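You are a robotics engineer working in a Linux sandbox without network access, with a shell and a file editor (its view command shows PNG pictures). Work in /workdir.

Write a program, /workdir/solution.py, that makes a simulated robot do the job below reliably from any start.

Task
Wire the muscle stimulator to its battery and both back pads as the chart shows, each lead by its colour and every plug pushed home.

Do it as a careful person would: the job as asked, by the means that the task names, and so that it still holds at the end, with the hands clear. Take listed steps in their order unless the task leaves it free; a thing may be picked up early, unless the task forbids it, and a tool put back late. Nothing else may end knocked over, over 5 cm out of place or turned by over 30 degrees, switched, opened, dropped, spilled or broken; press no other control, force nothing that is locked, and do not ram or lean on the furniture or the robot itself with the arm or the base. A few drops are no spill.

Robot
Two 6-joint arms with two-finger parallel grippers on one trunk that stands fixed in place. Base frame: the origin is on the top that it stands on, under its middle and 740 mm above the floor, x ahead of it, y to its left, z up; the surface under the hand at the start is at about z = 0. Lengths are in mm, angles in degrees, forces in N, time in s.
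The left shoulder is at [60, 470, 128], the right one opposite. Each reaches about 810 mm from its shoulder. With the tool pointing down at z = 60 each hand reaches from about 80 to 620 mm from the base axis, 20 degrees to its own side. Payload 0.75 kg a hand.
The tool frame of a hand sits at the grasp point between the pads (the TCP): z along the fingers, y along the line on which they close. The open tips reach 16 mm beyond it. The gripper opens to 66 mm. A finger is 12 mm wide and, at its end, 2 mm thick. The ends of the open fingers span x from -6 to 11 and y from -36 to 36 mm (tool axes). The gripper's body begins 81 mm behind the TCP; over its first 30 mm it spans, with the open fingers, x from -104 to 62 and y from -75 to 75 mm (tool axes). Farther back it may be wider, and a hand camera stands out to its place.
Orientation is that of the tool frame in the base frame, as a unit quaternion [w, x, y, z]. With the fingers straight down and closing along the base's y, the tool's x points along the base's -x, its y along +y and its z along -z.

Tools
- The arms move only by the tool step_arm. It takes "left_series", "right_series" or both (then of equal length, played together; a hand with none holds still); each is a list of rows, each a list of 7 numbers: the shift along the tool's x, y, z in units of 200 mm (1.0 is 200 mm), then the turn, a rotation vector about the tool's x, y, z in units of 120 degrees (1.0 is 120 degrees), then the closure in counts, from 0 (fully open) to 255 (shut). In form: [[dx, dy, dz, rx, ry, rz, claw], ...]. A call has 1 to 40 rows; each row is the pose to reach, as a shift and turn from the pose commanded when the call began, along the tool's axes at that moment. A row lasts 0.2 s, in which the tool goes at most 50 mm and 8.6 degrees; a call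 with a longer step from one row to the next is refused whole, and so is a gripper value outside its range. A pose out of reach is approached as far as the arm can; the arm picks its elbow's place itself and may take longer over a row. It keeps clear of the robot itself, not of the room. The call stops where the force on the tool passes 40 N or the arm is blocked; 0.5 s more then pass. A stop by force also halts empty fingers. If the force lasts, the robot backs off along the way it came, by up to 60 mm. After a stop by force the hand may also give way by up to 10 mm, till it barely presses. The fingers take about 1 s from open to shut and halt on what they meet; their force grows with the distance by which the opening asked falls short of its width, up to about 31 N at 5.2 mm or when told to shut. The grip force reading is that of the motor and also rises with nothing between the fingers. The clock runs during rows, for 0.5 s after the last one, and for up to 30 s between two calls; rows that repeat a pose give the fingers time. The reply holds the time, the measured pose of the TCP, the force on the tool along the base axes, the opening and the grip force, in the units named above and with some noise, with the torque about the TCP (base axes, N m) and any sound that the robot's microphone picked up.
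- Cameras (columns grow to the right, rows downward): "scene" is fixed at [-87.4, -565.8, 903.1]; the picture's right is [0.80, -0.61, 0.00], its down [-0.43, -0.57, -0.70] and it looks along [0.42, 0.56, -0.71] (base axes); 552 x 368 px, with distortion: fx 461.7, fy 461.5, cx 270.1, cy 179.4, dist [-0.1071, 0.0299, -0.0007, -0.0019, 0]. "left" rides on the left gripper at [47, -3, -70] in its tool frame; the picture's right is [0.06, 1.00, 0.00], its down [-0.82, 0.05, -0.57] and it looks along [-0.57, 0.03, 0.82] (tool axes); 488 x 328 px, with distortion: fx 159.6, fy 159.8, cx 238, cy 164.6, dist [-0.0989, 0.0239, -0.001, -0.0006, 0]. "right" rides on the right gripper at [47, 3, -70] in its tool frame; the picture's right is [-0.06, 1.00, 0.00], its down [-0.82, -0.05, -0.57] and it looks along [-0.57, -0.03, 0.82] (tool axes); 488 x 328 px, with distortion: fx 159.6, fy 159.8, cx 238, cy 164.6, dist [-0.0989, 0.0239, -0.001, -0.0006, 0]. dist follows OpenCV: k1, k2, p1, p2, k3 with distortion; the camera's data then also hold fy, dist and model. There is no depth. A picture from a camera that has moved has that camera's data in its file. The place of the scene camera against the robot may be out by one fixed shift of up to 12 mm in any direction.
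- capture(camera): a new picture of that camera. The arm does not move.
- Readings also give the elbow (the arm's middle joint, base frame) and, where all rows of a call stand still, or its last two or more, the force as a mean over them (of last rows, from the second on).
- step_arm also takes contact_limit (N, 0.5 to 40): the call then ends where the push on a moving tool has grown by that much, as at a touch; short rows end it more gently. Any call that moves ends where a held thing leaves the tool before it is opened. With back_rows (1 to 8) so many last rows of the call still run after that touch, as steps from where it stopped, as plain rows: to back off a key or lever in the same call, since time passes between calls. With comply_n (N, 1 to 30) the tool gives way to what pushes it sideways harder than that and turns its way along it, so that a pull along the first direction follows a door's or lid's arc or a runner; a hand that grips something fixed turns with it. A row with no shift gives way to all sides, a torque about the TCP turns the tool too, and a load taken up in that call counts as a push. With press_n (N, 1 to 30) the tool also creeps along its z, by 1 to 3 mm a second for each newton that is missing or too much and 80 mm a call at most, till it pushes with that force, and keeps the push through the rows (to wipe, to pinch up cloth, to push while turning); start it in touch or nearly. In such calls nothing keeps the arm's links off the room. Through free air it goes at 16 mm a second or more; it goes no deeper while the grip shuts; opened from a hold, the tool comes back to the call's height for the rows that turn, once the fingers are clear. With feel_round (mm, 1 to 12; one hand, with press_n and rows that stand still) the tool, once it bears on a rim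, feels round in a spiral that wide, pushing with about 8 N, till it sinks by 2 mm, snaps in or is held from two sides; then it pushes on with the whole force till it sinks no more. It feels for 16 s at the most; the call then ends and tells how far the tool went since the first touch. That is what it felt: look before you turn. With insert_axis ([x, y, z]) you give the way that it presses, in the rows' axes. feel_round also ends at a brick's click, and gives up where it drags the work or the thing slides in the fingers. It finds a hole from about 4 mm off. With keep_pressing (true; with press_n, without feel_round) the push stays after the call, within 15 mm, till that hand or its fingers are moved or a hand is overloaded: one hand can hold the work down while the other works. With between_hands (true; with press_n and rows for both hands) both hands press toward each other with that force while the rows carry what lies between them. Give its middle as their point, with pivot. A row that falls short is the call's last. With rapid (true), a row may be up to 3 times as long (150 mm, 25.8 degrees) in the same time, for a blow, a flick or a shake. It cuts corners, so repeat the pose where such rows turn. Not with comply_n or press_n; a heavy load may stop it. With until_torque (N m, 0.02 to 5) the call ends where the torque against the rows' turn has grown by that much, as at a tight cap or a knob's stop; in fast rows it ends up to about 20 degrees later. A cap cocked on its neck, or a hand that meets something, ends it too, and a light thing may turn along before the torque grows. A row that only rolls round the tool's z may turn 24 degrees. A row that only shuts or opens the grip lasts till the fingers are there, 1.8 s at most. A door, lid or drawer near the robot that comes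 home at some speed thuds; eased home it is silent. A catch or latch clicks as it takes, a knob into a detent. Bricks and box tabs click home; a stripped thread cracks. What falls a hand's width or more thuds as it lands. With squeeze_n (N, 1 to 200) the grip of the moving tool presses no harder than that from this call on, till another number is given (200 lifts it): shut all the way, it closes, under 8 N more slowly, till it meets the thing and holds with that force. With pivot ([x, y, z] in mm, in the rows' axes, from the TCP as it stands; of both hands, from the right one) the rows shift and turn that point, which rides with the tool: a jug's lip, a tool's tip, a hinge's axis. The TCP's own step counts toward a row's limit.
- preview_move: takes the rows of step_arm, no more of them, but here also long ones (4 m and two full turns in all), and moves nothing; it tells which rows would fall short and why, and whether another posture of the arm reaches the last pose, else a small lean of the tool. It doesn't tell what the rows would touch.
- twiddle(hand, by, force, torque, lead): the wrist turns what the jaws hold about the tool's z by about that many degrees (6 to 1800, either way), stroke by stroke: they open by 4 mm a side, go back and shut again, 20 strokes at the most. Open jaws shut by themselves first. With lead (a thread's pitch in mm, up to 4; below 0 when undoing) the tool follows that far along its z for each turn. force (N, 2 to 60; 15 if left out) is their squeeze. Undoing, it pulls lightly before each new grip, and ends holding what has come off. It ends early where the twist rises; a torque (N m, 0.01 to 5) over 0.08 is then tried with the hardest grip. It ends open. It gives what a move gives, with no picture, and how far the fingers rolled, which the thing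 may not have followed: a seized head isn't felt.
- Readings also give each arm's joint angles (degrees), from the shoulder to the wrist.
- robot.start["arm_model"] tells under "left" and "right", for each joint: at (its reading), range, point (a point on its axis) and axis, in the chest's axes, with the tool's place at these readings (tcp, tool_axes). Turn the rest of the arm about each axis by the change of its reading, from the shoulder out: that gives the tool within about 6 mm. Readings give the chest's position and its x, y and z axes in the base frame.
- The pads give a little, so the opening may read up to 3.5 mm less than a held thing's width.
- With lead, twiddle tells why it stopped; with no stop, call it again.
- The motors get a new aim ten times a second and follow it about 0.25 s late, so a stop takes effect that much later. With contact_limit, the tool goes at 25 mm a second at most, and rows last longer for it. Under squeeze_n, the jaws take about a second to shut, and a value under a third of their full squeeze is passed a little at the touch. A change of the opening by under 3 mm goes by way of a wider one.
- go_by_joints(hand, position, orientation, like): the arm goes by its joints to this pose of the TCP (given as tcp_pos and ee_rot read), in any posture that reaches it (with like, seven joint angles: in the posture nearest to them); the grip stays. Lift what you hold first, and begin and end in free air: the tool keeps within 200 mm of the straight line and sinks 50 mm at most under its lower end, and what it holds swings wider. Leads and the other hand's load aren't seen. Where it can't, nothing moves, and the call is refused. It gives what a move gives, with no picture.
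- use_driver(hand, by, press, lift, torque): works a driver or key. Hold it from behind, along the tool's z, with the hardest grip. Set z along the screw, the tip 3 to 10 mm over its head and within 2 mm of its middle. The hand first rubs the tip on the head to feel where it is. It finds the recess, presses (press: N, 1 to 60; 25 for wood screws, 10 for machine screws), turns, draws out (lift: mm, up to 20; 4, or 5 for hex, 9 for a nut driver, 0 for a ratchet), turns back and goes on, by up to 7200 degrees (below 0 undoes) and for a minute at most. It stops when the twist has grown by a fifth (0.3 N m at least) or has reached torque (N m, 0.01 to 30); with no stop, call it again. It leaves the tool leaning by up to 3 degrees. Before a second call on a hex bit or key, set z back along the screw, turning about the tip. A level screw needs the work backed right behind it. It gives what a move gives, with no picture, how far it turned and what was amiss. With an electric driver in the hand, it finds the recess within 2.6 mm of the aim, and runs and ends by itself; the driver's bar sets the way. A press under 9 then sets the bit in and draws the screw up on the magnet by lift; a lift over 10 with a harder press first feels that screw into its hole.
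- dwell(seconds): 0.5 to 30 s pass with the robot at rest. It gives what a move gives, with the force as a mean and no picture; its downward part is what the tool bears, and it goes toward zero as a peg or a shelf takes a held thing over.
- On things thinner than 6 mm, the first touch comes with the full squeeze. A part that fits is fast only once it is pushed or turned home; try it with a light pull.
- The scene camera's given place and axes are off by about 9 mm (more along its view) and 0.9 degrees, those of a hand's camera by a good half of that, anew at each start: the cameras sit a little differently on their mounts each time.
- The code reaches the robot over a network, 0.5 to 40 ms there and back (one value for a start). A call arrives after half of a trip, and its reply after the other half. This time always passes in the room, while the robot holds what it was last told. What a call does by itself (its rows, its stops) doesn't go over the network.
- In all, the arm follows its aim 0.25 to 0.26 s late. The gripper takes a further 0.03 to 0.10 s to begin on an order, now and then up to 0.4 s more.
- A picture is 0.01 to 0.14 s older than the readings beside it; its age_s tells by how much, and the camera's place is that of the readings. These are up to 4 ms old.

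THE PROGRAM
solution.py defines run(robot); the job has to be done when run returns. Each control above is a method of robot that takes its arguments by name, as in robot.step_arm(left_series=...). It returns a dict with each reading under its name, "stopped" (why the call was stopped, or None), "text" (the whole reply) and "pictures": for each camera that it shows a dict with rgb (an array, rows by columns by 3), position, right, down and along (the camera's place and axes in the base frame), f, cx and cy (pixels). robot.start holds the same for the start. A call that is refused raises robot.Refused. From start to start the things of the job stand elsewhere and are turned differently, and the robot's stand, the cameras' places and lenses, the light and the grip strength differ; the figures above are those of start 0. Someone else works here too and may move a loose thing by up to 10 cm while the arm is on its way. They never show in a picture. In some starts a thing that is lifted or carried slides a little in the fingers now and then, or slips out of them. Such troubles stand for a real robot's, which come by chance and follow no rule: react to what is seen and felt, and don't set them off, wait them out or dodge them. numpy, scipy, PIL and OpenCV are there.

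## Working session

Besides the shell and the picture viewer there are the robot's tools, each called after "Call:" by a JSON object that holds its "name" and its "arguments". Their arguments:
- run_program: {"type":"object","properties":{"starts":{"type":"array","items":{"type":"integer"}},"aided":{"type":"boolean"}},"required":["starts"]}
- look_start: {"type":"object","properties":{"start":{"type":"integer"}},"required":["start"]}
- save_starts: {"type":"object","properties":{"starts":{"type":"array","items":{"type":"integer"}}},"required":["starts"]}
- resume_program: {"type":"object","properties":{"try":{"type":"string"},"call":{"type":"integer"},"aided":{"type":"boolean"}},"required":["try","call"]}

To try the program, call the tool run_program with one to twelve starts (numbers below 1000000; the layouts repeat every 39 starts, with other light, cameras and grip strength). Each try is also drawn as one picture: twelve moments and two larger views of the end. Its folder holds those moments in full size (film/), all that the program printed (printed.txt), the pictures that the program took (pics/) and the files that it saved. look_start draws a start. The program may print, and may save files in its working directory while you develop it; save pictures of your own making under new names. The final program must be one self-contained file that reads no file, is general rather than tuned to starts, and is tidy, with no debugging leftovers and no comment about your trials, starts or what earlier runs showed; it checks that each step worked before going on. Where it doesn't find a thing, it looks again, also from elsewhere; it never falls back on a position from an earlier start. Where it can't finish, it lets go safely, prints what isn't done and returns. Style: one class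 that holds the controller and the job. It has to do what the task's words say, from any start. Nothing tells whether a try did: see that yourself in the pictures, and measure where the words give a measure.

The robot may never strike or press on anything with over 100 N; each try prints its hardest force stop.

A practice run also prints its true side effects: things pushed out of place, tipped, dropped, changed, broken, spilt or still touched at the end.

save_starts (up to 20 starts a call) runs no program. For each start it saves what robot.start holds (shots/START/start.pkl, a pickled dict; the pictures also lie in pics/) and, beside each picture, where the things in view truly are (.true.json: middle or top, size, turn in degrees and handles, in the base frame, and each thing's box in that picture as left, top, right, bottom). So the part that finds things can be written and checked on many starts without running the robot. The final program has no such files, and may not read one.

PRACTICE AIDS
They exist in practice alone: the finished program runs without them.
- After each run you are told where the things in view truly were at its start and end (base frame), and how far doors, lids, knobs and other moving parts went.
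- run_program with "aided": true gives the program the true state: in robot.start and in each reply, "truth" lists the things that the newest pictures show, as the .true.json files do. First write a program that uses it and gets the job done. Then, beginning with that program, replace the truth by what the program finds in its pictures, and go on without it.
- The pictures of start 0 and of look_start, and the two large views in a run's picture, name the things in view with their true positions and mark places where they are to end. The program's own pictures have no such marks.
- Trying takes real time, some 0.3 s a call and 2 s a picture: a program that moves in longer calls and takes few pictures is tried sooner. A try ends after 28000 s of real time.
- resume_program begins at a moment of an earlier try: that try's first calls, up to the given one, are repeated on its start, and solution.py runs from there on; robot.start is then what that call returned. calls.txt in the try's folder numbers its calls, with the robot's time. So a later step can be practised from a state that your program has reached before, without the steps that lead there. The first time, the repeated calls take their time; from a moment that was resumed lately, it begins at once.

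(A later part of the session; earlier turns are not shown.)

```bash
cd /workdir; cat src/e_plugs.py src/f_hand.py
```

```text
    # ------------------------------------------------------------------ seeing the plugs

    @staticmethod
    def fingers(opening):
        return (FINGER_CORNERS + [0, opening / 2, 0]) * [[[1, 1, 1]], [[1, -1, 1]]]

    def open_pixels(self, view):
        """1 where the fingers leave the view free, else 0."""
        mask = np.ones(view.grey.shape, np.uint8)
        for finger in self.project(view.arm.lens, self.mount(view.arm), self.fingers(view.width)):
            cv2.fillConvexPoly(mask, cv2.convexHull(np.int32(np.round(finger))), 0)
        return cv2.erode(mask, np.ones((5, 5), np.uint8)).astype(np.float32)

    def on_bench(self, points):
        """Whether points lie on the part of the table between the arms' bases and the devices."""
        x, y = points[..., 0], points[..., 1]
        free = (x > 50) & (x < self.places["chart"][0] - 100) & (np.hypot(x - 30, abs(y) - 470) > 110)
        for owner, (half_width, _, _) in DEVICES.items():
            local = self.within(self.face(owner), points)
            free &= (local[..., 2] > 4) | (abs(local[..., 0]) > half_width + 4)
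        return free

    def table_grid(self, view, height, step):
        """Points at that height round the camera, and which of them show the bench."""
        camera = self.camera(view)
        reach = 1.6 * (camera[2, 3] - height)
        x, y = np.mgrid[max(camera[0, 3] - reach, 40):min(camera[0, 3] + reach, 480):step,
                        camera[1, 3] - reach:camera[1, 3] + reach:step]
        grid = np.dstack([x, y, np.full_like(x, height)])
        near = np.hypot(x - camera[0, 3], y - camera[1, 3]) < reach
        return grid, near & self.on_bench(grid) & (self.flatten(view, view.open, grid) > 0.99)

    def read_tints(self, view):
        """Gives each pixel its share, from 0 to 1, of each lead's colour."""
        view.open = self.open_pixels(view)
        level = np.log(cv2.GaussianBlur(view.rgb, (0, 0), 0.6) + 6)
        grid, shown = self.table_grid(view, TABLE, 6.0)
        samples = self.flatten(view, level, grid)[shown] if shown.sum() > 60 else level[view.open > 0]
        view.level = level = level - np.median(samples, axis=0)
        tint = level[..., [0, 2]] - level[..., 1:2]
        view.shares = {}
        for colour, own in TINTS.items():
            size = np.hypot(*own)
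            along, across = tint @ own / size, abs(tint @ [-own[1], own[0]]) / size
            view.shares[colour] = np.float32(np.clip(1.6 * along / size - 0.3, 0, 1)
                                             * np.clip(2.5 - across / (0.04 + 0.2 * abs(along)), 0, 1))
        coloured = cv2.dilate(np.linalg.norm(tint - TINTS["black"], axis=2), np.ones((3, 3), np.uint8))
        view.shares["black"] = np.float32(
            np.clip((level[..., 0] - 1.22 * level[..., 2] - 0.1) / 0.22, 0, 1)
            * np.clip(0.6 - level[..., 2] / 0.3, 0, 1) * np.clip((0.6 - coloured) / 0.15, 0, 1))

    def plug_pose(self, state):
        """The pose of a plug from its (x, y, z, heading, rise)."""
        return self.pose(state[:3], self.turn(UP * state[3]) @ self.turn([0, -state[4], 0]))

    def outline_depth(self, lens, camera, pose, pixels):
        """How many pixels deep each pixel lies within the outline of each part of a plug."""
        depths = []
        for points in PLUG_PARTS:
            part = self.project(lens, camera, self.apply(pose, points))
            hull = part[cv2.convexHull(np.float32(part), returnPoints=False).ravel()]
            along = np.roll(hull, -1, 0) - hull
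            normals = along[:, ::-1] * [-1, 1] / (np.linalg.norm(along, axis=1, keepdims=True) + 1e-9)
            depths.append((normals @ pixels.T - (hull * normals).sum(1, keepdims=True)).min(0))
        return np.array(depths)

    def fit_outline(self, view, colour, place, guesses, spread):
        """Fits a plug's outline to a colour, from the best of these states; place(state) is its pose.

        Gives the state, and a score that is 1 for a plug that is seen whole and alone.
        """
        lens, camera, share = view.arm.lens, self.camera(view), view.shares[colour]
        scale = lens.focus[0] / max(self.within(camera, place(guesses[0])[:3, 3])[2], 30)

        def surroundings(states, margin, stride):
            corners = np.vstack([self.project(lens, camera, self.apply(place(state), np.vstack(PLUG_PARTS)))
                                 for state in states])
            low = np.clip(corners.min(0) - margin, 0, lens.size).astype(int)
            high = np.clip(corners.max(0) + margin, 0, lens.size).astype(int)
            pixels = np.mgrid[low[0]:high[0]:stride, low[1]:high[1]:stride].reshape(2, -1).T
            pixels = pixels[view.open[pixels[:, 1], pixels[:, 0]] > 0]
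            return pixels, share[pixels[:, 1], pixels[:, 0]]

        def errors(state, blur):
            depth = self.outline_depth(lens, camera, place(state), pixels).max(0)
            return (strength[0] * (1 + np.tanh((depth - 0.1) / blur)) / 2 - values) / 0.3

        strength, stride = np.ones(1), max(int(1.5 * scale), 1)
        pixels, values = surroundings(guesses, 3, stride)
        start = np.array(min(guesses, key=lambda guess: np.square(errors(guess, 1 + scale)).sum()), float)
        state = start.copy()
        for blur, stride in ((1 + scale, stride), (1.1, 1)):
            pixels, values = surroundings([state], 3 + 2 * blur, stride)
            self.fit([(state, start, spread), (strength, 1, 0.3)],
                     [(lambda: errors(state, blur), [state, strength])], 4)
        depths = self.outline_depth(lens, camera, place(state), pixels)
        front, back = self.project(lens, camera, self.apply(place(state), [(10, 0, 0), (-10, 0, 0)]))
        aside = abs((pixels - back) @ ((front - back)[::-1] * [1, -1]))
        barrel, outer = depths[0] > 1, depths.max(0)
        tail, rim = (depths[0] < -1) & (outer > 0.5), (outer < -1.5) & (outer > -4)
        if barrel.sum() < 150 * scale ** 2 or tail.sum() < 3 or rim.sum() < 20:
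            return state, 0.0
        middle = aside < 0.5 * aside[barrel].max()
        nose = rim & middle & ((pixels - front) @ (front - back) > 0)
        spill = max(1.5 * values[rim].mean(), values[nose].sum() / (nose.sum() + 1))
        return state, 0.8 * values[barrel & ~middle].mean() + 0.2 * values[tail].mean() - spill

    def find_plugs(self, view, colours):
        """The loose plugs of these colours that a picture shows on the table."""
        self.read_tints(view)
        grid, shown = self.table_grid(view, TABLE + PLUG_RADIUS, 2.0)
        pixels = self.pixels(view, grid).astype(np.float32)
        eye = self.camera(view)[:3, 3]
        plugs = []
        for colour in colours:
            flat = cv2.remap(view.shares[colour] * view.open, pixels, None, cv2.INTER_LINEAR)
            thick = cv2.GaussianBlur(flat, (0, 0), 2.5) - 0.8 * cv2.GaussianBlur(flat, (0, 0), 12)
            peaks = shown & (thick > 0.35) & (thick == cv2.dilate(thick, np.ones((17, 17), np.uint8)))
            found = []
            for middle in grid[peaks][np.argsort(-thick[peaks])[:4]]:
                guesses = [[*(middle + along * self.ahead(heading)), heading, 0]
                           for heading in np.arange(-170, 180, 20) * DEG for along in (0, 7, -7)]
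                state, score = self.fit_outline(view, colour, self.plug_pose, guesses, [10, 10, 0.5, 0.5, 0.01])
                if score > 0.3 and all(np.linalg.norm(state[:3] - other.place) > 15 for other in found):
                    found.append(Record(colour=colour, place=state[:3], heading=state[3], score=score,
                                        range=np.linalg.norm(state[:3] - eye)))
            plugs += found
        return plugs

    # ------------------------------------------------------------------ choosing poses

    def clearance(self, pose, opening, spare=None):
        """How far the hand stays from devices, chart, trunk and the plugs in all sockets but one."""
        fingers = self.fingers(opening)
        part = np.linspace(0, 1, 12)[:, None, None, None]
        points = self.apply(pose, np.vstack([(part * fingers + (1 - part) * fingers[:, :1]).reshape(-1, 3), BODY]))
        gaps = [self.within(self.face("chart"), points)[:, 2], np.hypot(points[:, 0], points[:, 1]) - TRUNK_RADIUS]
        for owner, (half_width, height, hump) in DEVICES.items():
            across, up, out = self.within(self.face(owner), points).T
            gaps.append(np.max([abs(across) - half_width, up - height - np.clip(-out - 15, 0, hump), out], axis=0))
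        for socket in self.filled - {spare}:
            mouth, inward = self.socket_place(socket)
            nearest = mouth - np.outer(np.clip((mouth - points) @ inward, 0, 30), inward)
            gaps.append(np.linalg.norm(points - nearest, axis=1) - PLUG_RADIUS)
        return np.min(gaps)

    def reaches(self, arm, pose):
        wrist = self.apply(pose, [0, 0, -HAND_LENGTH])
        return np.linalg.norm(wrist - arm.points[1]) < ARM_REACH and self.inverse(arm, pose) is not None

    def allowed(self, arm, pose):
        """Asks the robot whether it could take a pose near its own base."""
        if np.linalg.norm(pose[:2, 3] - arm.points[0, :2]) > 300:
            return True
        rows = self.rows(arm, [self.command_for(arm, self.inverse(arm, pose))])
        try:
            return "every row is in reach" in self.robot.preview_move(**{arm.side + "_series": rows})["text"]
        except self.robot.Refused:
            return False

    def grasp_pose(self, plug, way):
        """The tool's pose round a lying plug, with the fingertips just over the table."""
        rotation = self.attitude(plug.heading / DEG + way.flip, way.pitch, way.roll)
        lowest = (self.fingers(2 * PLUG_RADIUS) @ rotation[2]).min()
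        depth = (PLUG_RADIUS + lowest - TIP_GAP) / rotation[2, 2]
        return self.pose([*plug.place[:2], TABLE + PLUG_RADIUS] - rotation @ [0.5, 0, depth], rotation)

    def choose_grasp(self, arms, plug, flips):
        """The easiest way for one of these arms to take a plug, or None."""
        ways = []
        for flip, pitch, roll in itertools.product(flips, (15, 8, 28, 42, -10), (0, 8, -8, 16, -16, 25, -25)):
            way = Record(flip=flip, pitch=pitch, roll=roll, opening=GRIP_OPENING - abs(roll) / 6)
            pose = self.grasp_pose(plug, way)
            above = self.shifted(pose, -HOVER * pose[:3, 2])
            gap = min(self.clearance(step, way.opening) for step in [pose, *self.between(pose, above, 30, 10)])
            cost = abs(roll) + 1.5 * abs(pitch - GRIP_PITCH) + flip / 4 + 8 * max(4 - gap, 0)
            ways += [(cost + np.linalg.norm(plug.place - arm.points[1]) / 20, arm, way, pose, above)
                     for arm in arms if gap > -4 and (pitch > 0 or len(flips) > 1)]
        for _, arm, way, pose, above in sorted(ways, key=lambda entry: entry[0]):
            if self.reaches(arm, pose) and self.reaches(arm, above) and self.allowed(arm, pose):
                return Record(arm=arm, **vars(way))
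        return None

    def slack(self, socket):
        """How far a socket can give way before its device stands against the batten."""
        return max(self.places["chart"][0] - CHART_SETBACK - self.socket_place(socket)[0][0], 0)

    def seat(self, socket, back=0.0, roll=0.0):
        """The pose of a plug that stands so far out of its home in a socket."""
        mouth, inward = self.socket_place(socket)
        rotation = np.column_stack([inward, np.cross(UP, inward), UP]) @ self.turn([roll * DEG, 0, 0])
        return self.pose(mouth - (HALF_BARREL + back) * inward, rotation)

    def usual_grip(self):
        """A well held plug's pose in the tool frame."""
        return self.pose([0.5, 0, 11], self.attitude(0, GRIP_PITCH).T)

    def roll_for(self, arm, socket):
        """The least lean to its own side (degrees) with which an arm serves a socket, or None."""
        for roll in -arm.sign * np.arange(0, 25, 4):
            if self.reaches(arm, self.seat(socket, -self.slack(socket) - 10, roll) @ np.linalg.inv(self.usual_grip())):
                return roll
        return None

    # ------------------------------------------------------------------ taking and laying down

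    def rise(self, arm):
        """Draws the hand back along its fingers, then up to where it passes over everything."""
        for _ in range(2):
            pose = self.tool(arm)
            missing = TRAVEL_HEIGHT - pose[2, 3]
            if missing > 12:
                clear = self.shifted(pose, -min(missing, HOVER) * pose[:3, 2])
                clear = clear if self.reaches(arm, clear) else self.shifted(pose, missing / 2 * UP)
                self.move(arm, clear, self.shifted(clear, (TRAVEL_HEIGHT - clear[2, 3]) * UP), step=20, free=False)
        if not arm.command_known:
            self.anchor(arm)

    def park(self, arm):
        rest = self.station(arm, *REST)
        if np.linalg.norm(self.tool(arm)[:3, 3] - rest[:3, 3]) > 20:
            self.rise(arm)
            self.move(arm, rest)

    def go(self, arm, goal):
        """Takes a hand to a pose by a way over everything, with the other arm out of the way."""
        self.park(self.right if arm is self.left else self.left)
        change = self.difference(self.tool(arm), goal)
        if np.linalg.norm(change[:2]) < 25 and np.linalg.norm(change[3:]) < 20 * DEG:
            arrived = self.move(arm, goal, step=20)
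        else:
            self.rise(arm)
            over = self.shifted(goal, max(TRAVEL_HEIGHT - goal[2, 3], 0) * UP)
            arrived = self.move(arm, over, goal, step=25 if arm.held else 35)
        if not arrived:
            raise self.Setback(f"the {arm.side} hand was stopped on its way")

    def settle(self, arm, goal, point, tolerance, tries=6):
        """Moves until a point of the tool is at its goal within the tolerance along each tool axis."""
        for _ in range(tries):
            if not self.move(arm, goal, step=12):
                raise self.Setback(f"the {arm.side} hand was stopped near its goal")
            if (abs(self.within(goal, self.apply(self.tool(arm), point)) - point) < tolerance).all():
                return

    def sight(self, arm, plug, reach):
        """Looks for a plug near where it was last seen."""
        near = [other for other in self.note_plugs(self.look(arm), [plug.colour])
                if np.linalg.norm(other.place - plug.place) < reach]
        return max(near, key=lambda other: other.score, default=None)

    def take(self, plug, way):
        """Picks a plug up from the table."""
        arm, goal = way.arm, self.grasp_pose(plug, way)
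        arm.opening = way.opening
        self.go(arm, self.shifted(goal, goal[:3, :3] @ [-16, 0, -HOVER]))
        seen = self.sight(arm, plug, 30)
        if seen is None:
            self.plugs = [other for other in self.plugs if other is not plug]
            raise self.Setback(f"the {plug.colour} plug is not where it was seen")
        turned = np.cos(seen.heading - plug.heading) < np.cos(15 * DEG)
        if turned or np.linalg.norm(seen.place - plug.place) > 10:
            raise self.Setback(f"the {plug.colour} plug has moved")
        goal = self.grasp_pose(seen, way)
        self.settle(arm, self.shifted(goal, -24 * goal[:3, 2]), [0, 0, 12], [2, 1.5, 3], 3)
        seen = self.sight(arm, seen, 6) or seen
        goal = self.grasp_pose(seen, way)
        self.settle(arm, self.shifted(goal, -8 * goal[:3, 2]), [0, 0, 12], [1.3, 1.3, 1], 3)
        self.move(arm, goal, step=5, free=False)
        self.set_opening(arm, 0)
        lying = self.within(self.tool(arm) @ self.pose(0, self.attitude()), [*seen.place[:2], TABLE + PLUG_RADIUS])
        state = [lying[0], 0, lying[2], way.flip * DEG, way.pitch * DEG * (1 if way.flip else -1)]
        arm.held = Record(colour=plug.colour, state=np.array(state))
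        self.plugs = [other for other in self.plugs
                      if other.colour != plug.colour or np.linalg.norm(other.place - seen.place) > 15]
        self.rise(arm)
        self.check_grip(self.look(arm))

    def grip(self, state):
        """A held plug's pose in the tool frame."""
        return self.pose(0, self.attitude()) @ self.plug_pose(state)

    def check_grip(self, view):
        """Measures how the plug sits in the fingers now."""
        arm, held = view.arm, view.arm.held
        if view.width < 11:
            raise self.Setback(f"the {held.colour} plug is not in the fingers")
        self.read_tints(view)
        tool = self.camera(view) @ np.linalg.inv(self.mount(arm))
        guesses = [held.state + [along, 0, 0, 0, 0] for along in (0, -4, 4, -8, 8)]
        state, score = self.fit_outline(view, held.colour, lambda state: tool @ self.grip(state), guesses,
                                        [1.5, 0.2, 0.4, 0.3 * DEG, DEG])
        if score < 0.3:
            raise self.Setback(f"the {held.colour} plug does not sit well in the fingers")
        held.state = state

    def lay(self, arm, place, heading):
        """Lays the held plug on the table and lets go."""
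        grip = self.grip(arm.held.state)
        goal = self.plug_pose([*place[:2], TABLE + PLUG_RADIUS + 1, heading, 0]) @ np.linalg.inv(grip)
        goal[2, 3] += max(TABLE + TIP_GAP - self.apply(goal, self.fingers(GRIP_OPENING))[..., 2].min(), 0)
        self.go(arm, self.shifted(goal, 20 * UP))
        self.move(arm, goal, step=7, free=False)
        self.let_go(arm)

    def let_go(self, arm):
        """Opens the fingers, draws back, and notes where the plug has come to lie."""
        colour, arm.held = arm.held.colour, None
        self.set_opening(arm, GRIP_OPENING)
        self.rise(arm)
        self.set_opening(arm, FULL_OPENING)
        self.note_plugs(self.look(arm), [colour])

    def lay_near(self, arm, across):
        """Lays the held plug on the clearest spot at about that y."""
        middle = np.array([self.places["chart"][0] - CHART_SETBACK - 145, across])
        self.go(arm, self.pose([middle[0] + 10, across + 50 * arm.sign, 170], self.attitude(0, 8)))
        view = self.look(arm)
        self.check_grip(view)
        grid, shown = self.table_grid(view, TABLE + 2, 3.0)
        others = sum(share for colour, share in view.shares.items() if colour != arm.held.colour)
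        room = 3 * cv2.distanceTransform(np.uint8(shown & (self.flatten(view, others, grid) < 0.3)), cv2.DIST_L2, 5)
        merit = np.minimum(room, 28) - np.abs(grid[..., :2] - middle) @ [0.04, 0.12]
        heading = 30 * DEG * arm.sign
        for place in grid.reshape(-1, 3)[np.argsort(-merit.ravel())[:1500:5]]:
            goal = self.plug_pose([*place + 6 * UP, heading, 0]) @ np.linalg.inv(self.grip(arm.held.state))
            if self.reaches(arm, self.shifted(goal, 40 * UP)) and self.clearance(goal, GRIP_OPENING) > 15:
                return self.lay(arm, place, heading)
        raise self.Setback(f"no room to lay the {arm.held.colour} plug down")

    # ------------------------------------------------------------------ plugging in

    def line_up(self, arm, socket, roll, gap, tolerance, lift=0.0):
        """Holds the pin's tip that far before a socket."""
        grip, pin = self.grip(arm.held.state), PIN_LENGTH[arm.held.colour]
        goal = self.shifted(self.seat(socket, pin + gap, roll) @ np.linalg.inv(grip), lift * UP)
        if self.inverse(arm, goal) is None:
            raise self.Setback(f"socket {socket} is out of reach")
        if np.linalg.norm(self.difference(self.tool(arm), goal)[1:3]) > 20:
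            self.go(arm, goal)
        self.settle(arm, goal, self.apply(grip, [HALF_BARREL + pin, 0, 0]), tolerance * np.array([2, 1, 1]))

    def follow_socket(self, arm, socket):
        """Sights the socket between the fingers. False if it is not where it was."""
        view, owner = self.look(arm), SOCKETS[socket][0]
        self.check_grip(view)
        self.match_marks(view, 6, [owner])
        own = [mark.socket == socket for mark, _ in view.seen]
        if not any(own) or np.abs(self.mark_errors(view)[own]).max(1).min() > 3.5:
            return False
        place = self.places[owner]
        self.adjust([view], [(place, place.copy(), [0.7, 0.7, 0.2 * DEG])], 0.2)
        arm.drift = view.drift.copy()
        return True

    def push(self, arm, socket, roll):
        """Pushes the held plug in until it snaps home, or until it goes no farther.

        The joints are soft, so what the plug falls short of each step is kept as a force along its axis.
        A loose device slides back and squares up against the batten; the hand turns with it.
        """
        grip, pin = self.grip(arm.held.state), PIN_LENGTH[arm.held.colour]
        mouth, inward = self.socket_place(socket)
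        place, slack = self.places[SOCKETS[socket][0]], self.slack(socket)

        def shoulder():
            return self.apply(self.tool(arm) @ grip, [HALF_BARREL, 0, 0])

        start = point = shoulder()
        force, heading, self.snapped = 0.0, place[2], False
        for _ in range(70):
            pushed = (point - mouth) @ inward + 4
            heading = place[2] * np.clip(1 - pushed / (slack + 2), 0, 1)
            ahead, step = self.ahead(heading), 3.0 if force < 5 else 1.5
            aside = point - start - (point - start) @ inward * inward
            goal = self.pose(point - aside * (1 if pushed < -6 else 0.3) + (step - HALF_BARREL) * ahead,
                             self.turn(heading * UP) @ self.turn([roll * DEG, 0, 0]))
            going = self.exert(arm, goal @ np.linalg.inv(grip), point, force * ahead)
            moved, point = (shoulder() - point) @ ahead, shoulder()
            if self.snapped or not going or force > PUSH_FORCE or pushed > slack + 12 or self.width(arm) < 11:
                break
            give = 1000 * (np.square(self.levers(arm, point) @ ahead) / STIFFNESS).sum()
            force = max(force + (3 - moved) / give * (1 if force < 5 else 1.5), 0)
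        self.exert(arm, self.tool(arm), point, np.zeros(3))
        depth = (point - mouth) @ inward + pin
        if self.snapped or depth > pin:
            hole = point + (0 if self.snapped else 5) * self.ahead(heading)
            place[:] = *(hole + SOCKETS[socket][1] * self.ahead(heading + np.pi / 2))[:2], heading
        return depth

    def push_again(self, arm, socket, roll, gap):
        """Takes a plug that sticks in its socket afresh, squarely, and pushes it on."""
        grip = self.usual_grip()
        self.settle(arm, self.seat(socket, gap, roll) @ np.linalg.inv(grip), grip[:3, 3], [1.5, 0.8, 0.8])
        self.set_opening(arm, 0)
        arm.held = Record(colour=self.wiring[socket], state=np.array([-0.5, 0, -11, 0, -GRIP_PITCH * DEG]))
        self.push(arm, socket, roll)

    def plug_in(self, arm, socket):
        """Puts the held plug into a socket and lets go of it there."""
        pin = PIN_LENGTH[arm.held.colour]
        for lift in (0, 0, 2, -2, 0):
            roll = self.roll_for(arm, socket)
            if roll is None:
                raise self.Setback(f"socket {socket} is out of reach")
            if self.clearance(self.seat(socket, 2, roll) @ np.linalg.inv(self.grip(arm.held.state)), 16) < 0:
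                raise self.Setback(f"the {arm.held.colour} plug sits askew in the fingers")
            self.line_up(arm, socket, roll, 40, 3)
            if not self.follow_socket(arm, socket):
                self.find_device(arm, socket)
                continue
            for gap, tolerance in ((16, 1.5), (8, 1)):
                self.line_up(arm, socket, roll, gap, tolerance)
                self.follow_socket(arm, socket)
            self.line_up(arm, socket, roll, 3, 0.6, lift)
            backed = self.slack(socket) < 3
            depth = self.push(arm, socket, roll)
            if self.snapped or (backed and depth > 0.6 * pin):
                self.filled.add(socket)
                return self.leave_plug(arm)
            self.move(arm, self.shifted(self.tool(arm), -30 * self.socket_place(socket)[1]), step=4, free=False)
            self.find_device(arm, socket)
        raise self.Setback(f"the {arm.held.colour} plug did not go into socket {socket}")

    def leave_plug(self, arm):
        arm.held = None
        self.set_opening(arm, GRIP_OPENING)
        self.rise(arm)
```

```bash
cd /workdir; cat src/g_job.py dev/harness.py dev/x3.py dev/off.py dev/ed.py
```

```text
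    # ------------------------------------------------------------------ the job

    def read_chart(self, views):
        """The colour of the wire that the chart draws to each socket."""
        sums = np.zeros((len(SOCKETS), len(TINTS)))
        points = self.apply(self.face("chart"), [[(across, row, 0) for row in CHART_WIRE_ROWS]
                                                 for _, _, across in SOCKETS.values()])
        for view in views:
            self.read_tints(view)
            sums += np.transpose([self.flatten(view, view.shares[colour] * view.open, points).mean(1)
                                  for colour in TINTS])
        choice = linear_sum_assignment(np.repeat(sums, 2, axis=1), maximize=True)[1]
        return {socket: list(TINTS)[column // 2] for socket, column in zip(SOCKETS, choice)}

    def note_plugs(self, view, colours):
        """Updates the list of loose plugs from a picture, and gives those that it shows."""
        found = self.find_plugs(view, colours)
        eye = self.camera(view)[:3, 3]
        for socket in self.filled:
            seated = self.seat(socket)[:3, 3]
            behind = eye + (seated - eye) * (TABLE + PLUG_RADIUS - eye[2]) / (seated[2] - eye[2])
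            found = [plug for plug in found
                     if plug.colour != self.wiring[socket] or np.linalg.norm(plug.place - behind) > 30]
        for plug in found:
            same = [other for other in self.plugs
                    if other.colour == plug.colour and np.linalg.norm(other.place - plug.place) < 30]
            if all(self.merit(plug) > self.merit(other) - 0.1 or plug.range < 180 for other in same):
                self.plugs = [other for other in self.plugs if not any(other is twin for twin in same)] + [plug]
        return found

    @staticmethod
    def merit(plug):
        return plug.score - plug.range / 1500

    def empty_sockets(self, colour):
        return [socket for socket in SOCKETS if self.wiring[socket] == colour and socket not in self.filled]

    def loose_plugs(self, colour):
        """The likeliest sightings of a lead's loose plugs, from left to right."""
        plugs = sorted((plug for plug in self.plugs if plug.colour == colour), key=self.merit, reverse=True)
        return sorted(plugs[:len(self.empty_sockets(colour))], key=lambda plug: -plug.place[1])

    def scan(self, colours):
        """Looks over the table with both hands until the loose plugs of these colours are seen well."""
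        for arm in self.arms:
            arm.opening = FULL_OPENING
            self.park(arm)
        self.scans += 1
        shift = np.array([0, 25, -15, 20, 0]) * (self.scans % 3 - 1)
        for pair in zip(SCAN_STATIONS + shift, np.roll(SCAN_STATIONS, 3, axis=0) + shift):
            for view in self.look_from([pair]):
                self.note_plugs(view, [colour for colour in TINTS if self.empty_sockets(colour)])
            if all(sum(plug.score > 0.7 for plug in self.loose_plugs(colour)) == len(self.empty_sockets(colour))
                   for colour in colours):
                return

    def refresh_devices(self, view, owner):
        """Updates the devices' places from a picture. True if this one was seen well."""
        for wide in (False, True):
            if wide:
                sightings = [place for name, place in self.search_devices(view) if name == owner]
                view.seen = [(mark, pixel) for mark, pixel in view.seen if mark.owner == owner]
                if not sightings:
                    return False
            before, place = self.places[owner].copy(), self.places[owner]
            for reach, spread in ((0 if wide else 8, 2), (4, 0.5), (3, 0.15)):
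                if reach:
                    self.match_marks(view, reach, [owner, "chart"])
                self.adjust([view], [(place, before, [40, 40, 0.2] if wide else [5, 5, 0.05])], spread)
            errors = self.mark_errors(view) if view.seen else []
            if sum(mark.owner == owner and np.linalg.norm(error) < 0.6
                   for (mark, _), error in zip(view.seen, errors)) >= 2:
                return True
            place[:] = before
        return False

    def look_at(self, arm, socket, back, aside, height, pitch):
        """A picture of a socket from before it."""
        mouth = self.socket_place(socket)[0]
        for nearer in range(0, 300, 20):
            across = aside + arm.sign * nearer
            goal = self.pose([mouth[0] - back, mouth[1] + across, height],
                             self.attitude(-np.arctan2(across, back + 60) / DEG, pitch))
            if self.reaches(arm, goal):
                break
        self.go(arm, goal)
        return self.look(arm)

    def find_device(self, arm, socket):
        """Measures the place of a socket's device anew."""
        owner = SOCKETS[socket][0]
        for back, aside, height in ((110, 0, 130), (170, 50, 170), (200, -60, 170)):
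            if self.refresh_devices(self.look_at(arm, socket, back, aside, height, 45), owner):
                return
        raise self.Setback(f"the {owner} is not to be seen")

    def plug_gap(self, view, socket):
        """How far the plug in a socket stands out of its home, or None if none is seen there."""
        self.read_tints(view)
        seat = self.seat(socket)
        state, score = self.fit_outline(view, self.wiring[socket], lambda state: seat @ self.plug_pose(state),
                                        [[-gap, 0, 0, 0, 0] for gap in (0, 4, 8)], [4, 1.5, 0.1, DEG, 0.2 * DEG])
        return -state[0] if score > 0.3 else None

    def inspect(self, arm, socket):
        """Looks at a filled socket, from a second side if need be; gives its plug's gap or None."""
        arm.opening = FULL_OPENING
        for back, aside, height, pitch in ((50, 0, 125, 25), (70, 30 * arm.sign, 130, 35), (30, -25, 125, 15)):
            view = self.look_at(arm, socket, back, aside, height, pitch)
            if self.refresh_devices(view, SOCKETS[socket][0]):
                gap = self.plug_gap(view, socket)
                if gap is not None:
                    return gap
        return None

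    def make_sure(self, arm, socket):
        """Checks that a plug is home, and pushes it on while it is not."""
        for _ in range(3):
            gap, roll = self.inspect(arm, socket), self.roll_for(arm, socket)
            if gap is None:
                self.filled.discard(socket)
                raise self.Setback(f"no {self.wiring[socket]} plug is seen in socket {socket}")
            if gap < (3 if self.snapped else 1.5) or roll is None:
                break
            arm.opening = GRIP_OPENING
            goal = self.seat(socket, gap, roll) @ np.linalg.inv(self.usual_grip())
            self.go(arm, self.shifted(goal, -45 * goal[:3, 2]))
            self.push_again(arm, socket, roll, gap)
            self.leave_plug(arm)
        else:
            raise self.Setback(f"the plug in socket {socket} is not home")
        self.home.add(socket)

    def servers(self, socket):
        """The arms that can plug into a socket, the nearer one first."""
        across = self.socket_place(socket)[0][1]
        return [arm for arm in sorted(self.arms, key=lambda arm: -arm.sign * across)
                if self.roll_for(arm, socket) is not None]

    def next_plug(self, colour):
        """Does one step for a lead: a plug goes into its socket, or to where it can be taken for that."""
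        sockets = self.empty_sockets(colour)
        if len(self.loose_plugs(colour)) < len(sockets):
            self.scan([colour])
        plugs = self.loose_plugs(colour)
        if not plugs:
            raise self.Setback(f"no loose {colour} plug is to be seen")
        if len(plugs) < len(sockets):
            sockets.sort(key=lambda socket: abs(self.socket_place(socket)[0][1] - plugs[0].place[1]))
        # The end goes first that leaves the lead slacker, so that it does not drag the other.
        plug, socket, _ = min(zip(plugs, sockets, plugs[::-1]),
                              key=lambda ends: np.linalg.norm(self.socket_place(ends[1])[0] - ends[2].place))
        servers = self.servers(socket)
        way = self.choose_grasp(servers, plug, [0])
        if way:
            self.take(plug, way)
            self.plug_in(way.arm, socket)
            self.make_sure(way.arm, socket)
            return
        way = self.choose_grasp(self.arms, plug, [0, 180])
        if not way or not servers:
            raise self.Setback(f"the {colour} plug or socket {socket} is out of reach")
        self.take(plug, way)
        self.lay_near(way.arm, 200 * way.arm.sign if any(way.arm is arm for arm in servers) else -35 * way.arm.sign)

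    def free_hands(self):
        """After a setback: lays down what is held, and lifts the hands."""
        for arm in self.arms:
            if arm.held and self.width(arm) > 3:
                try:
                    self.lay_near(arm, arm.sign * np.clip(arm.sign * self.tool(arm)[1, 3], 60, 250))
                except self.Setback:
                    self.rise(arm)
                    spot = [self.places["chart"][0] - CHART_SETBACK - 150, 150 * arm.sign]
                    self.move(arm, self.pose([*spot, TRAVEL_HEIGHT], self.attitude()), step=25)
                    self.move(arm, self.pose([*spot, TABLE + 30], self.attitude()), step=12, free=False)
            if arm.held:
                self.let_go(arm)
            self.rise(arm)

    def attempt(self, step, *arguments):
        try:
            step(*arguments)
        except self.Setback as setback:
            print(f"Setback: {setback}.")
            self.free_hands()

    def work(self):
        views = self.survey()
        self.wiring = self.read_chart(views)
        for view in views:
            self.note_plugs(view, TINTS)
        self.scan(TINTS)
        # Leads that lie near the devices go first, so that no finished lead hangs over them.
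        order = sorted(TINTS, key=lambda colour: -np.mean([plug.place[0] for plug in self.loose_plugs(colour)] or [0]))
        for _ in range(3):
            for colour in order:
                for _ in range(8):
                    if self.empty_sockets(colour):
                        self.attempt(self.next_plug, colour)
            for socket in SOCKETS:
                if socket in self.filled:
                    self.snapped = socket in self.home
                    self.home.discard(socket)
                    self.attempt(self.make_sure, self.servers(socket)[0], socket)
            if len(self.home) == len(SOCKETS):
                break
        for arm in self.arms:
            self.park(arm)
        missing = [f"{self.wiring[socket]} in {socket}" for socket in SOCKETS if socket not in self.home]
        print("Not done: " + ", ".join(missing) if missing else "All ten plugs are home.")


import pickle, time, traceback, os
class Logged:
    def __init__(s, robot):
        s.r = robot; s.start = robot.start; s.Refused = robot.Refused; s.log = [('start', {}, robot.start)]; s.notes = open('notes.txt', 'w'); s.t0 = time.time()
    def __getattr__(s, name):
        def call(**k):
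            r = getattr(s.r, name)(**k)
            s.log.append((name, k, {a: b for a, b in r.items() if a not in ('pictures', 'text')}))
            extra = [l for l in r['text'].split('\n') if not l.startswith(('time_s', 'left', 'right', 'chest', 'taken', 'stops so far'))]
            if extra or r.get('stopped'): s.note(name, 'SAYS', str(extra)[:130])
            return r
        return call
    def note(s, *a):
        with np.printoptions(precision=2, suppress=True, linewidth=200):
            print('[%d %ds]' % (len(s.log) - 1, time.time() - s.t0), *[round(float(x), 2) if isinstance(x, (float, np.floating)) else x for x in a], file=s.notes, flush=True)
def checkpoint(w, tag=''):
    n = len(w.robot.log) - 1
    pickle.dump({k: v for k, v in w.__dict__.items() if k not in ('robot', 'marks')}, open('ck_%s.pkl' % (tag or n), 'wb')); w.robot.note('checkpoint', tag, n)
def restore(robot, path):
    w = Traced.__new__(Traced); w.__dict__.update(pickle.load(open(path, 'rb'))); w.robot = robot; w.marks = w.make_marks()
    return w
def P(p): return p and '%s(%.0f,%.0f h%.0f s%.2f)' % (p.colour, *p.place[:2], p.heading / DEG, p.score)
class Traced(Wiring):
    def N(s, *a): s.robot.note(*a)
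    def next_plug(s, colour):
        checkpoint(s); pickle.dump(s.robot.log, open('log.pkl', 'wb'))
        s.N('== NEXT', colour, s.empty_sockets(colour), [P(p) for p in s.loose_plugs(colour)]); return super().next_plug(colour)
    def attempt(s, step, *a):
        def wrapped(*a):
            try: step(*a)
            except s.Setback as e:
                s.N('SETBACK', e); s.count = getattr(s, 'count', 0) + 1
                if s.count > LIMIT or os.path.exists('/workdir/STOP'): raise RuntimeError('too many')
                raise
        if os.path.exists('/workdir/STOP'): raise RuntimeError('stop')
        return super().attempt(wrapped, *a)
    def calibrate(s, views):
        r = super().calibrate(views); s.N('calibrate', r, {o[:5]: (p / [1, 1, DEG]).round(1).tolist() for o, p in s.places.items()}); return r
    def read_chart(s, views):
        r = super().read_chart(views); s.N('chart', ' '.join(k + v[:3] for k, v in r.items())); return r
    def note_plugs(s, view, colours):
        r = super().note_plugs(view, colours)
        if r or len(colours) == 1: s.N('  saw', *map(P, r))
        return r
    def take(s, plug, way):
        s.N('take', P(plug), way.arm.side, way.flip, way.pitch, way.roll); return super().take(plug, way)
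    def set_opening(s, arm, o):
        r = super().set_opening(arm, o)
        if o == 0: s.N('  closed', s.width(arm), s.reading[arm.side + '_gripper_force'], s.tool(arm)[:3, 3], s.reading[arm.side + '_ft_force'])
        return r
    def fit_outline(s, *a):
        r = super().fit_outline(*a); s.last_fit = r; return r
    def check_grip(s, view):
        old = view.arm.held.state; s.last_fit = (old, -1)
        try: return super().check_grip(view)
        finally: s.N('  grip', old / [1, 1, 1, DEG, DEG], '->', s.last_fit[0] / [1, 1, 1, DEG, DEG], s.last_fit[1], view.width)
    def follow_socket(s, arm, socket):
        a = s.within(s.tool(arm), s.socket_place(socket)[0]); r = super().follow_socket(arm, socket)
        s.N('  follow', r, s.within(s.tool(arm), s.socket_place(socket)[0]) - a); return r
    def settle(s, arm, goal, point, *a):
        n = len(s.robot.log); super().settle(arm, goal, point, *a)
        s.N('  settle', len(s.robot.log) - n, s.within(goal, s.apply(s.tool(arm), point)) - point)
    def push(s, arm, socket, roll):
        s.N('push', socket, arm.side, roll, 'slack', s.slack(socket)); s.frame0 = s.seat(socket)
        r = super().push(arm, socket, roll); s.N('PUSHED', socket, r, s.snapped); return r
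    def exert(s, arm, goal, point, force):
        r = super().exert(arm, goal, point, force); p = np.linalg.inv(s.frame0) @ s.tool(arm) @ s.grip(arm.held.state)
        t = [(np.int32(t['centre']).tolist(), t['tilt']) for t in s.reading.get('truth', []) if t['name'] == arm.held.colour + ' plug' and np.linalg.norm(t['centre'] - point) < 35]
        s.N('    f %.1f' % np.linalg.norm(force), p[:3, 3].round(1), (p[1:3, 0] / DEG).round(1), np.int32(s.reading[arm.side + '_ft_force']), *t); return r
    def refresh_devices(s, view, owner):
        a = s.places[owner].copy(); r = super().refresh_devices(view, owner)
        s.N('  refresh', owner, r, (s.places[owner] - a) / [1, 1, DEG], sum(m.owner == owner for m, _ in view.seen)); return r
    def plug_gap(s, view, socket):
        r = super().plug_gap(view, socket); s.N('GAP', socket, r, s.last_fit[0][:2], s.last_fit[1]); return r
    def lay(s, arm, place, heading):
        s.N('lay', arm.side, place[:2]); return super().lay(arm, place, heading)
LIMIT = 6
def run(robot):
    L = Logged(robot)
    try: experiment(L)
    except Exception: L.note(traceback.format_exc()); print(traceback.format_exc()[-600:])
    finally: pickle.dump(L.log, open('log.pkl', 'wb'))
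def experiment(L):
    Traced(L).work()
import sys,pickle,importlib; sys.path.insert(0,'/workdir/dev')
from sol import *
from mont import mont
np.set_printoptions(precision=2,suppress=True,linewidth=200)
class Fake: pass
def load(run,ck):
    w=Wiring.__new__(Wiring); w.__dict__.update(pickle.load(open(f'/workdir/runs/{run}/ck_{ck}.pkl','rb'))); w.marks=w.make_marks(); w.robot=Fake()
    w.robot.note=print
    return w
def getlog(run):
    import glob
    log=pickle.load(open(f'/workdir/runs/{run}/log.pkl','rb')); c=caps(log)
    fs=sorted([f for f in glob.glob(f'/workdir/runs/{run}/pics/*.png') if 'scene' not in f and '/000_' not in f],key=lambda f:int(f.split('/')[-1].split('_')[0]))
    if log[0][2]['time_s']>1: fs=fs[-len(c):]
    for i,f in zip(c,fs): log[i][2]['file']=f
    return log
def getview(w,log,i):
    n,k,r=log[i]; a=w.left if k['camera']=='left' else w.right
    w.reading=[x for _,_,x in log[:i] if 'left_tcp_pos' in x][-1]
    w.robot.capture=lambda camera:r if 'pictures' in r else {'pictures':{camera:{'rgb':cv2.imread(r['file'])[...,::-1]}}}
    v=Wiring.look(w,a); v.truth=r.get('truth'); v.i=i; return v
def caps(log): return [i for i,(n,k,r) in enumerate(log) if n=='capture' and k['camera']!='scene']
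def u8(x): return np.clip(x,0,255).astype(np.uint8)
def overlay(w,v,pose,img,k=6,half=(40,52),col=(0,0,255),pin=28):
    c=np.int32(w.pixels(v,pose[:3,3])); lo=np.maximum(c-half,0); hi=lo+2*np.array(half)
    im=cv2.resize(u8(img)[lo[1]:hi[1],lo[0]:hi[0]],None,fx=k,fy=k,interpolation=cv2.INTER_CUBIC)
    im=np.dstack([im]*3) if im.ndim==2 else im[...,::-1].copy()
    to=lambda p:np.int32((w.pixels(v,w.apply(pose,p))-lo+.5)*k)
    for part in PLUG_PARTS: cv2.polylines(im,[cv2.convexHull(to(part))],True,col)
    cv2.circle(im,to([pin,0,0]).tolist(),3,col)
    return im[::-1,::-1]
import glob
class F:
    def __init__(s,k): s.p=k if '/' in k else glob.glob('/workdir/src/%s_*.py'%k)[0]; s.s=open(s.p).read()
    def r(s,a,b):
        if a not in s.s: print('!!! NOT FOUND in',s.p,':',a[:70])
        s.s=s.s.replace(a,b); open(s.p,'w').write(s.s); return s
    def cut(s,a,b,new):
        i=s.s.index(a); j=s.s.index(b,i) if b else len(s.s); s.s=s.s[:i]+new+s.s[j:]; open(s.p,'w').write(s.s); return s
```

Call:
{"name": "run_program", "arguments": {"starts": [21,0,2], "aided": true}}

```text
start 21: the program ran to its end; ended at 315 s after 324 calls; force stops 0; side effects: none; picture: runs/011_start21/film.png
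truly, at the start (base frame, mm): green lead middle [185.0, -39.0, 3.0]; green plug middle [202.0, 225.0, 8.0], turned -3.0 degrees; green plug middle [166.0, -302.0, 8.0], turned 175.0 degrees; red lead middle [273.0, -36.0, 3.0]; red plug middle [253.0, 227.0, 8.0], turned 4.0 degrees; red plug middle [292.0, -297.0, 8.0], turned -177.0 degrees; black lead middle [269.0, 96.0, 3.0]; black plug middle [264.0, 357.0, 8.0], turned 2.0 degrees; black plug middle [262.0, -165.0, 8.0], turned 179.0 degrees; blue lead middle [325.0, -2.0, 3.0]; blue plug middle [310.0, 262.0, 8.0], turned -177.0 degrees; blue plug middle [343.0, -265.0, 8.0], turned 4.0 degrees; yellow lead middle [348.0, 96.0, 3.0]; yellow plug middle [337.0, 360.0, 8.0], turned -178.0 degrees; yellow plug middle [361.0, -168.0, 8.0], turned 4.0 degrees; muscle stimulator middle [485.0, -6.0, 43.0], turned -90.0 degrees
truly, at the end (base frame, mm): green lead middle [185.0, -39.0, 3.0]; green plug middle [202.0, 225.0, 8.0], turned -3.0 degrees; green plug middle [166.0, -302.0, 8.0], turned 175.0 degrees; red lead middle [274.0, -34.0, 3.0]; red plug middle [266.0, 230.0, 9.0], turned -3.0 degrees; red plug middle [291.0, -297.0, 8.0], turned -177.0 degrees; black lead middle [272.0, 95.0, 3.0]; black plug middle [266.0, 357.0, 8.0], turned 12.0 degrees; black plug middle [263.0, -167.0, 8.0], turned 178.0 degrees; blue lead middle [355.0, -63.0, 17.0]; blue plug middle [407.0, -86.0, 12.0], turned 150.0 degrees; blue plug middle [409.0, -244.0, 8.0], turned -140.0 degrees; yellow lead middle [306.0, 168.0, 18.0]; yellow plug middle [402.0, 348.0, 40.0], turned -80.0 degrees; yellow plug middle [423.0, -6.0, 40.0], turned -91.0 degrees; right back pad middle [486.0, -230.0, 48.0], turned -90.0 degrees
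Setback: no yellow plug is seen in socket 2.
Setback: the yellow plug has moved.
Setback: the yellow plug is not where it was seen.
Setback: no blue plug is seen in socket 4.
Setback: the blue plug is not where it was seen.
Setback: the blue plug has moved.
   ~~~~~~~~~~~~~~^^
  File "solution.py", line 1316, in work
    self.attempt(self.next_plug, colour)
    ~~~~~~~~~~~~^^^^^^^^^^^^^^^^^^^^^^^^
  File "solution.py", line 1365, in attempt
    return super().attempt(wrapped, *a)
           ~~~~~~~~~~~~~~~^^^^^^^^^^^^^
  File "solution.py", line 1299, in attempt
    step(*arguments)
    ~~~~^^^^^^^^^^^^
  File "solution.py", line 1362, in wrapped
    if s.count > LIMIT or os.path.exists('/workdir/STOP'): raise RuntimeError('too many')
                                                           ^^^^^^^^^^^^^^^^^^^^^^^^^^^^^^
RuntimeError: too many

start 0: the program ran to its end; ended at 423 s after 418 calls; force stops 2, the hardest at 40 N; side effects: none; picture: runs/011_start0/film.png
truly, at the start (base frame, mm): green lead middle [205.0, 277.0, 3.0]; green plug middle [221.0, 541.0, 8.0], turned -3.0 degrees; green plug middle [187.0, 14.0, 8.0], turned 175.0 degrees; red lead middle [274.0, 25.0, 4.0]; red plug middle [281.0, 274.0, 11.0], turned 162.0 degrees; red plug middle [326.0, -229.0, 8.0], turned 11.0 degrees; black lead middle [241.0, 213.0, 3.0]; black plug middle [257.0, 474.0, 8.0], turned 0.0 degrees; black plug middle [242.0, -47.0, 8.0], turned -169.0 degrees; blue lead middle [283.0, 97.0, 3.0]; blue plug middle [262.0, 358.0, 8.0], turned -166.0 degrees; blue plug middle [266.0, -163.0, 8.0], turned 6.0 degrees; yellow lead middle [324.0, 192.0, 3.0]; yellow plug middle [325.0, 456.0, 8.0], turned 179.0 degrees; yellow plug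 middle [326.0, -72.0, 8.0], turned 1.0 degrees; left back pad middle [430.0, 412.0, 48.0], turned -94.0 degrees
truly, at the end (base frame, mm): green lead middle [205.0, 277.0, 3.0]; green plug middle [221.0, 541.0, 8.0], turned -3.0 degrees; green plug middle [187.0, 14.0, 8.0], turned 175.0 degrees; red lead middle [275.0, 106.0, 11.0]; red plug middle [240.0, 284.0, 8.0], turned -176.0 degrees; red plug middle [347.0, 135.0, 11.0], turned 97.0 degrees; black lead middle [241.0, 213.0, 4.0]; black plug middle [258.0, 474.0, 8.0], turned 3.0 degrees; black plug middle [242.0, -48.0, 8.0], turned -174.0 degrees; blue lead middle [284.0, 96.0, 4.0]; blue plug middle [260.0, 358.0, 8.0], turned 16.0 degrees; blue plug middle [263.0, -166.0, 8.0], turned 175.0 degrees; yellow lead middle [271.0, 269.0, 9.0]; yellow plug middle [360.0, 462.0, 8.0], turned -82.0 degrees; yellow plug middle [374.0, 94.0, 40.0], turned -92.0 degrees; battery box middle [432.0, 273.0, 40.0], turned -94.0 degrees
Setback: the yellow plug has moved.
Setback: the yellow plug is not where it was seen.
Setback: the yellow plug is not where it was seen.
Setback: the plug in socket A is not home.
Setback: no red plug is seen in socket 1.
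Setback: the plug in socket 1 is not home.
   ~~~~~~~~~~~~~~^^
  File "solution.py", line 1316, in work
    self.attempt(self.next_plug, colour)
    ~~~~~~~~~~~~^^^^^^^^^^^^^^^^^^^^^^^^
  File "solution.py", line 1365, in attempt
    return super().attempt(wrapped, *a)
           ~~~~~~~~~~~~~~~^^^^^^^^^^^^^
  File "solution.py", line 1299, in attempt
    step(*arguments)
    ~~~~^^^^^^^^^^^^
  File "solution.py", line 1362, in wrapped
    if s.count > LIMIT or os.path.exists('/workdir/STOP'): raise RuntimeError('too many')
                                                           ^^^^^^^^^^^^^^^^^^^^^^^^^^^^^^
RuntimeError: too many

start 2: the program ran to its end; ended at 455 s after 471 calls; force stops 2, the hardest at 40 N; side effects: none; picture: runs/011_start2/film.png
truly, at the start (base frame, mm): green lead middle [218.0, 43.0, 3.0]; green plug middle [211.0, 307.0, 8.0], turned 2.0 degrees; green plug middle [225.0, -221.0, 8.0], turned -179.0 degrees; red lead middle [239.0, -106.0, 3.0]; red plug middle [243.0, 158.0, 8.0], turned 0.0 degrees; red plug middle [232.0, -370.0, 8.0], turned 178.0 degrees; black lead middle [283.0, 17.0, 3.0]; black plug middle [275.0, 279.0, 8.0], turned 2.0 degrees; black plug middle [289.0, -245.0, 8.0], turned -179.0 degrees; blue lead middle [332.0, -54.0, 3.0]; blue plug middle [333.0, 210.0, 8.0], turned 179.0 degrees; blue plug middle [333.0, -318.0, 8.0], turned 1.0 degrees; yellow lead middle [378.0, -53.0, 3.0]; yellow plug middle [371.0, 211.0, 8.0], turned -179.0 degrees; yellow plug middle [388.0, -316.0, 8.0], turned 3.0 degrees; battery box middle [485.0, 128.0, 40.0], turned -90.0 degrees
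truly, at the end (base frame, mm): green lead middle [218.0, 43.0, 3.0]; green plug middle [211.0, 307.0, 8.0], turned 2.0 degrees; green plug middle [225.0, -221.0, 8.0], turned -179.0 degrees; red lead middle [239.0, -106.0, 3.0]; red plug middle [243.0, 158.0, 8.0], turned 0.0 degrees; red plug middle [232.0, -370.0, 8.0], turned 178.0 degrees; black lead middle [283.0, 17.0, 3.0]; black plug middle [275.0, 279.0, 8.0], turned 3.0 degrees; black plug middle [289.0, -245.0, 8.0], turned 180.0 degrees; blue lead middle [318.0, -139.0, 12.0]; blue plug middle [341.0, -200.0, 8.0], turned 47.0 degrees; blue plug middle [423.0, -263.0, 40.0], turned 89.0 degrees; yellow lead middle [316.0, 96.0, 15.0]; yellow plug middle [410.0, 284.0, 40.0], turned -82.0 degrees; yellow plug middle [423.0, -56.0, 40.0], turned -90.0 degrees; right back pad middle [486.0, -293.0, 48.0], turned -90.0 degrees
Setback: no yellow plug is seen in socket 2.
Setback: the yellow plug is not where it was seen.
Setback: the yellow plug has moved.
Setback: no blue plug is seen in socket 4.
Setback: the blue plug is not where it was seen.
Setback: the blue plug is not where it was seen.
   ~~~~~~~~~~~~~~^^
  File "solution.py", line 1316, in work
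    self.attempt(self.next_plug, colour)
    ~~~~~~~~~~~~^^^^^^^^^^^^^^^^^^^^^^^^
  File "solution.py", line 1365, in attempt
    return super().attempt(wrapped, *a)
           ~~~~~~~~~~~~~~~^^^^^^^^^^^^^
  File "solution.py", line 1299, in attempt
    step(*arguments)
    ~~~~^^^^^^^^^^^^
  File "solution.py", line 1362, in wrapped
    if s.count > LIMIT or os.path.exists('/workdir/STOP'): raise RuntimeError('too many')
                                                           ^^^^^^^^^^^^^^^^^^^^^^^^^^^^^^
RuntimeError: too many
```

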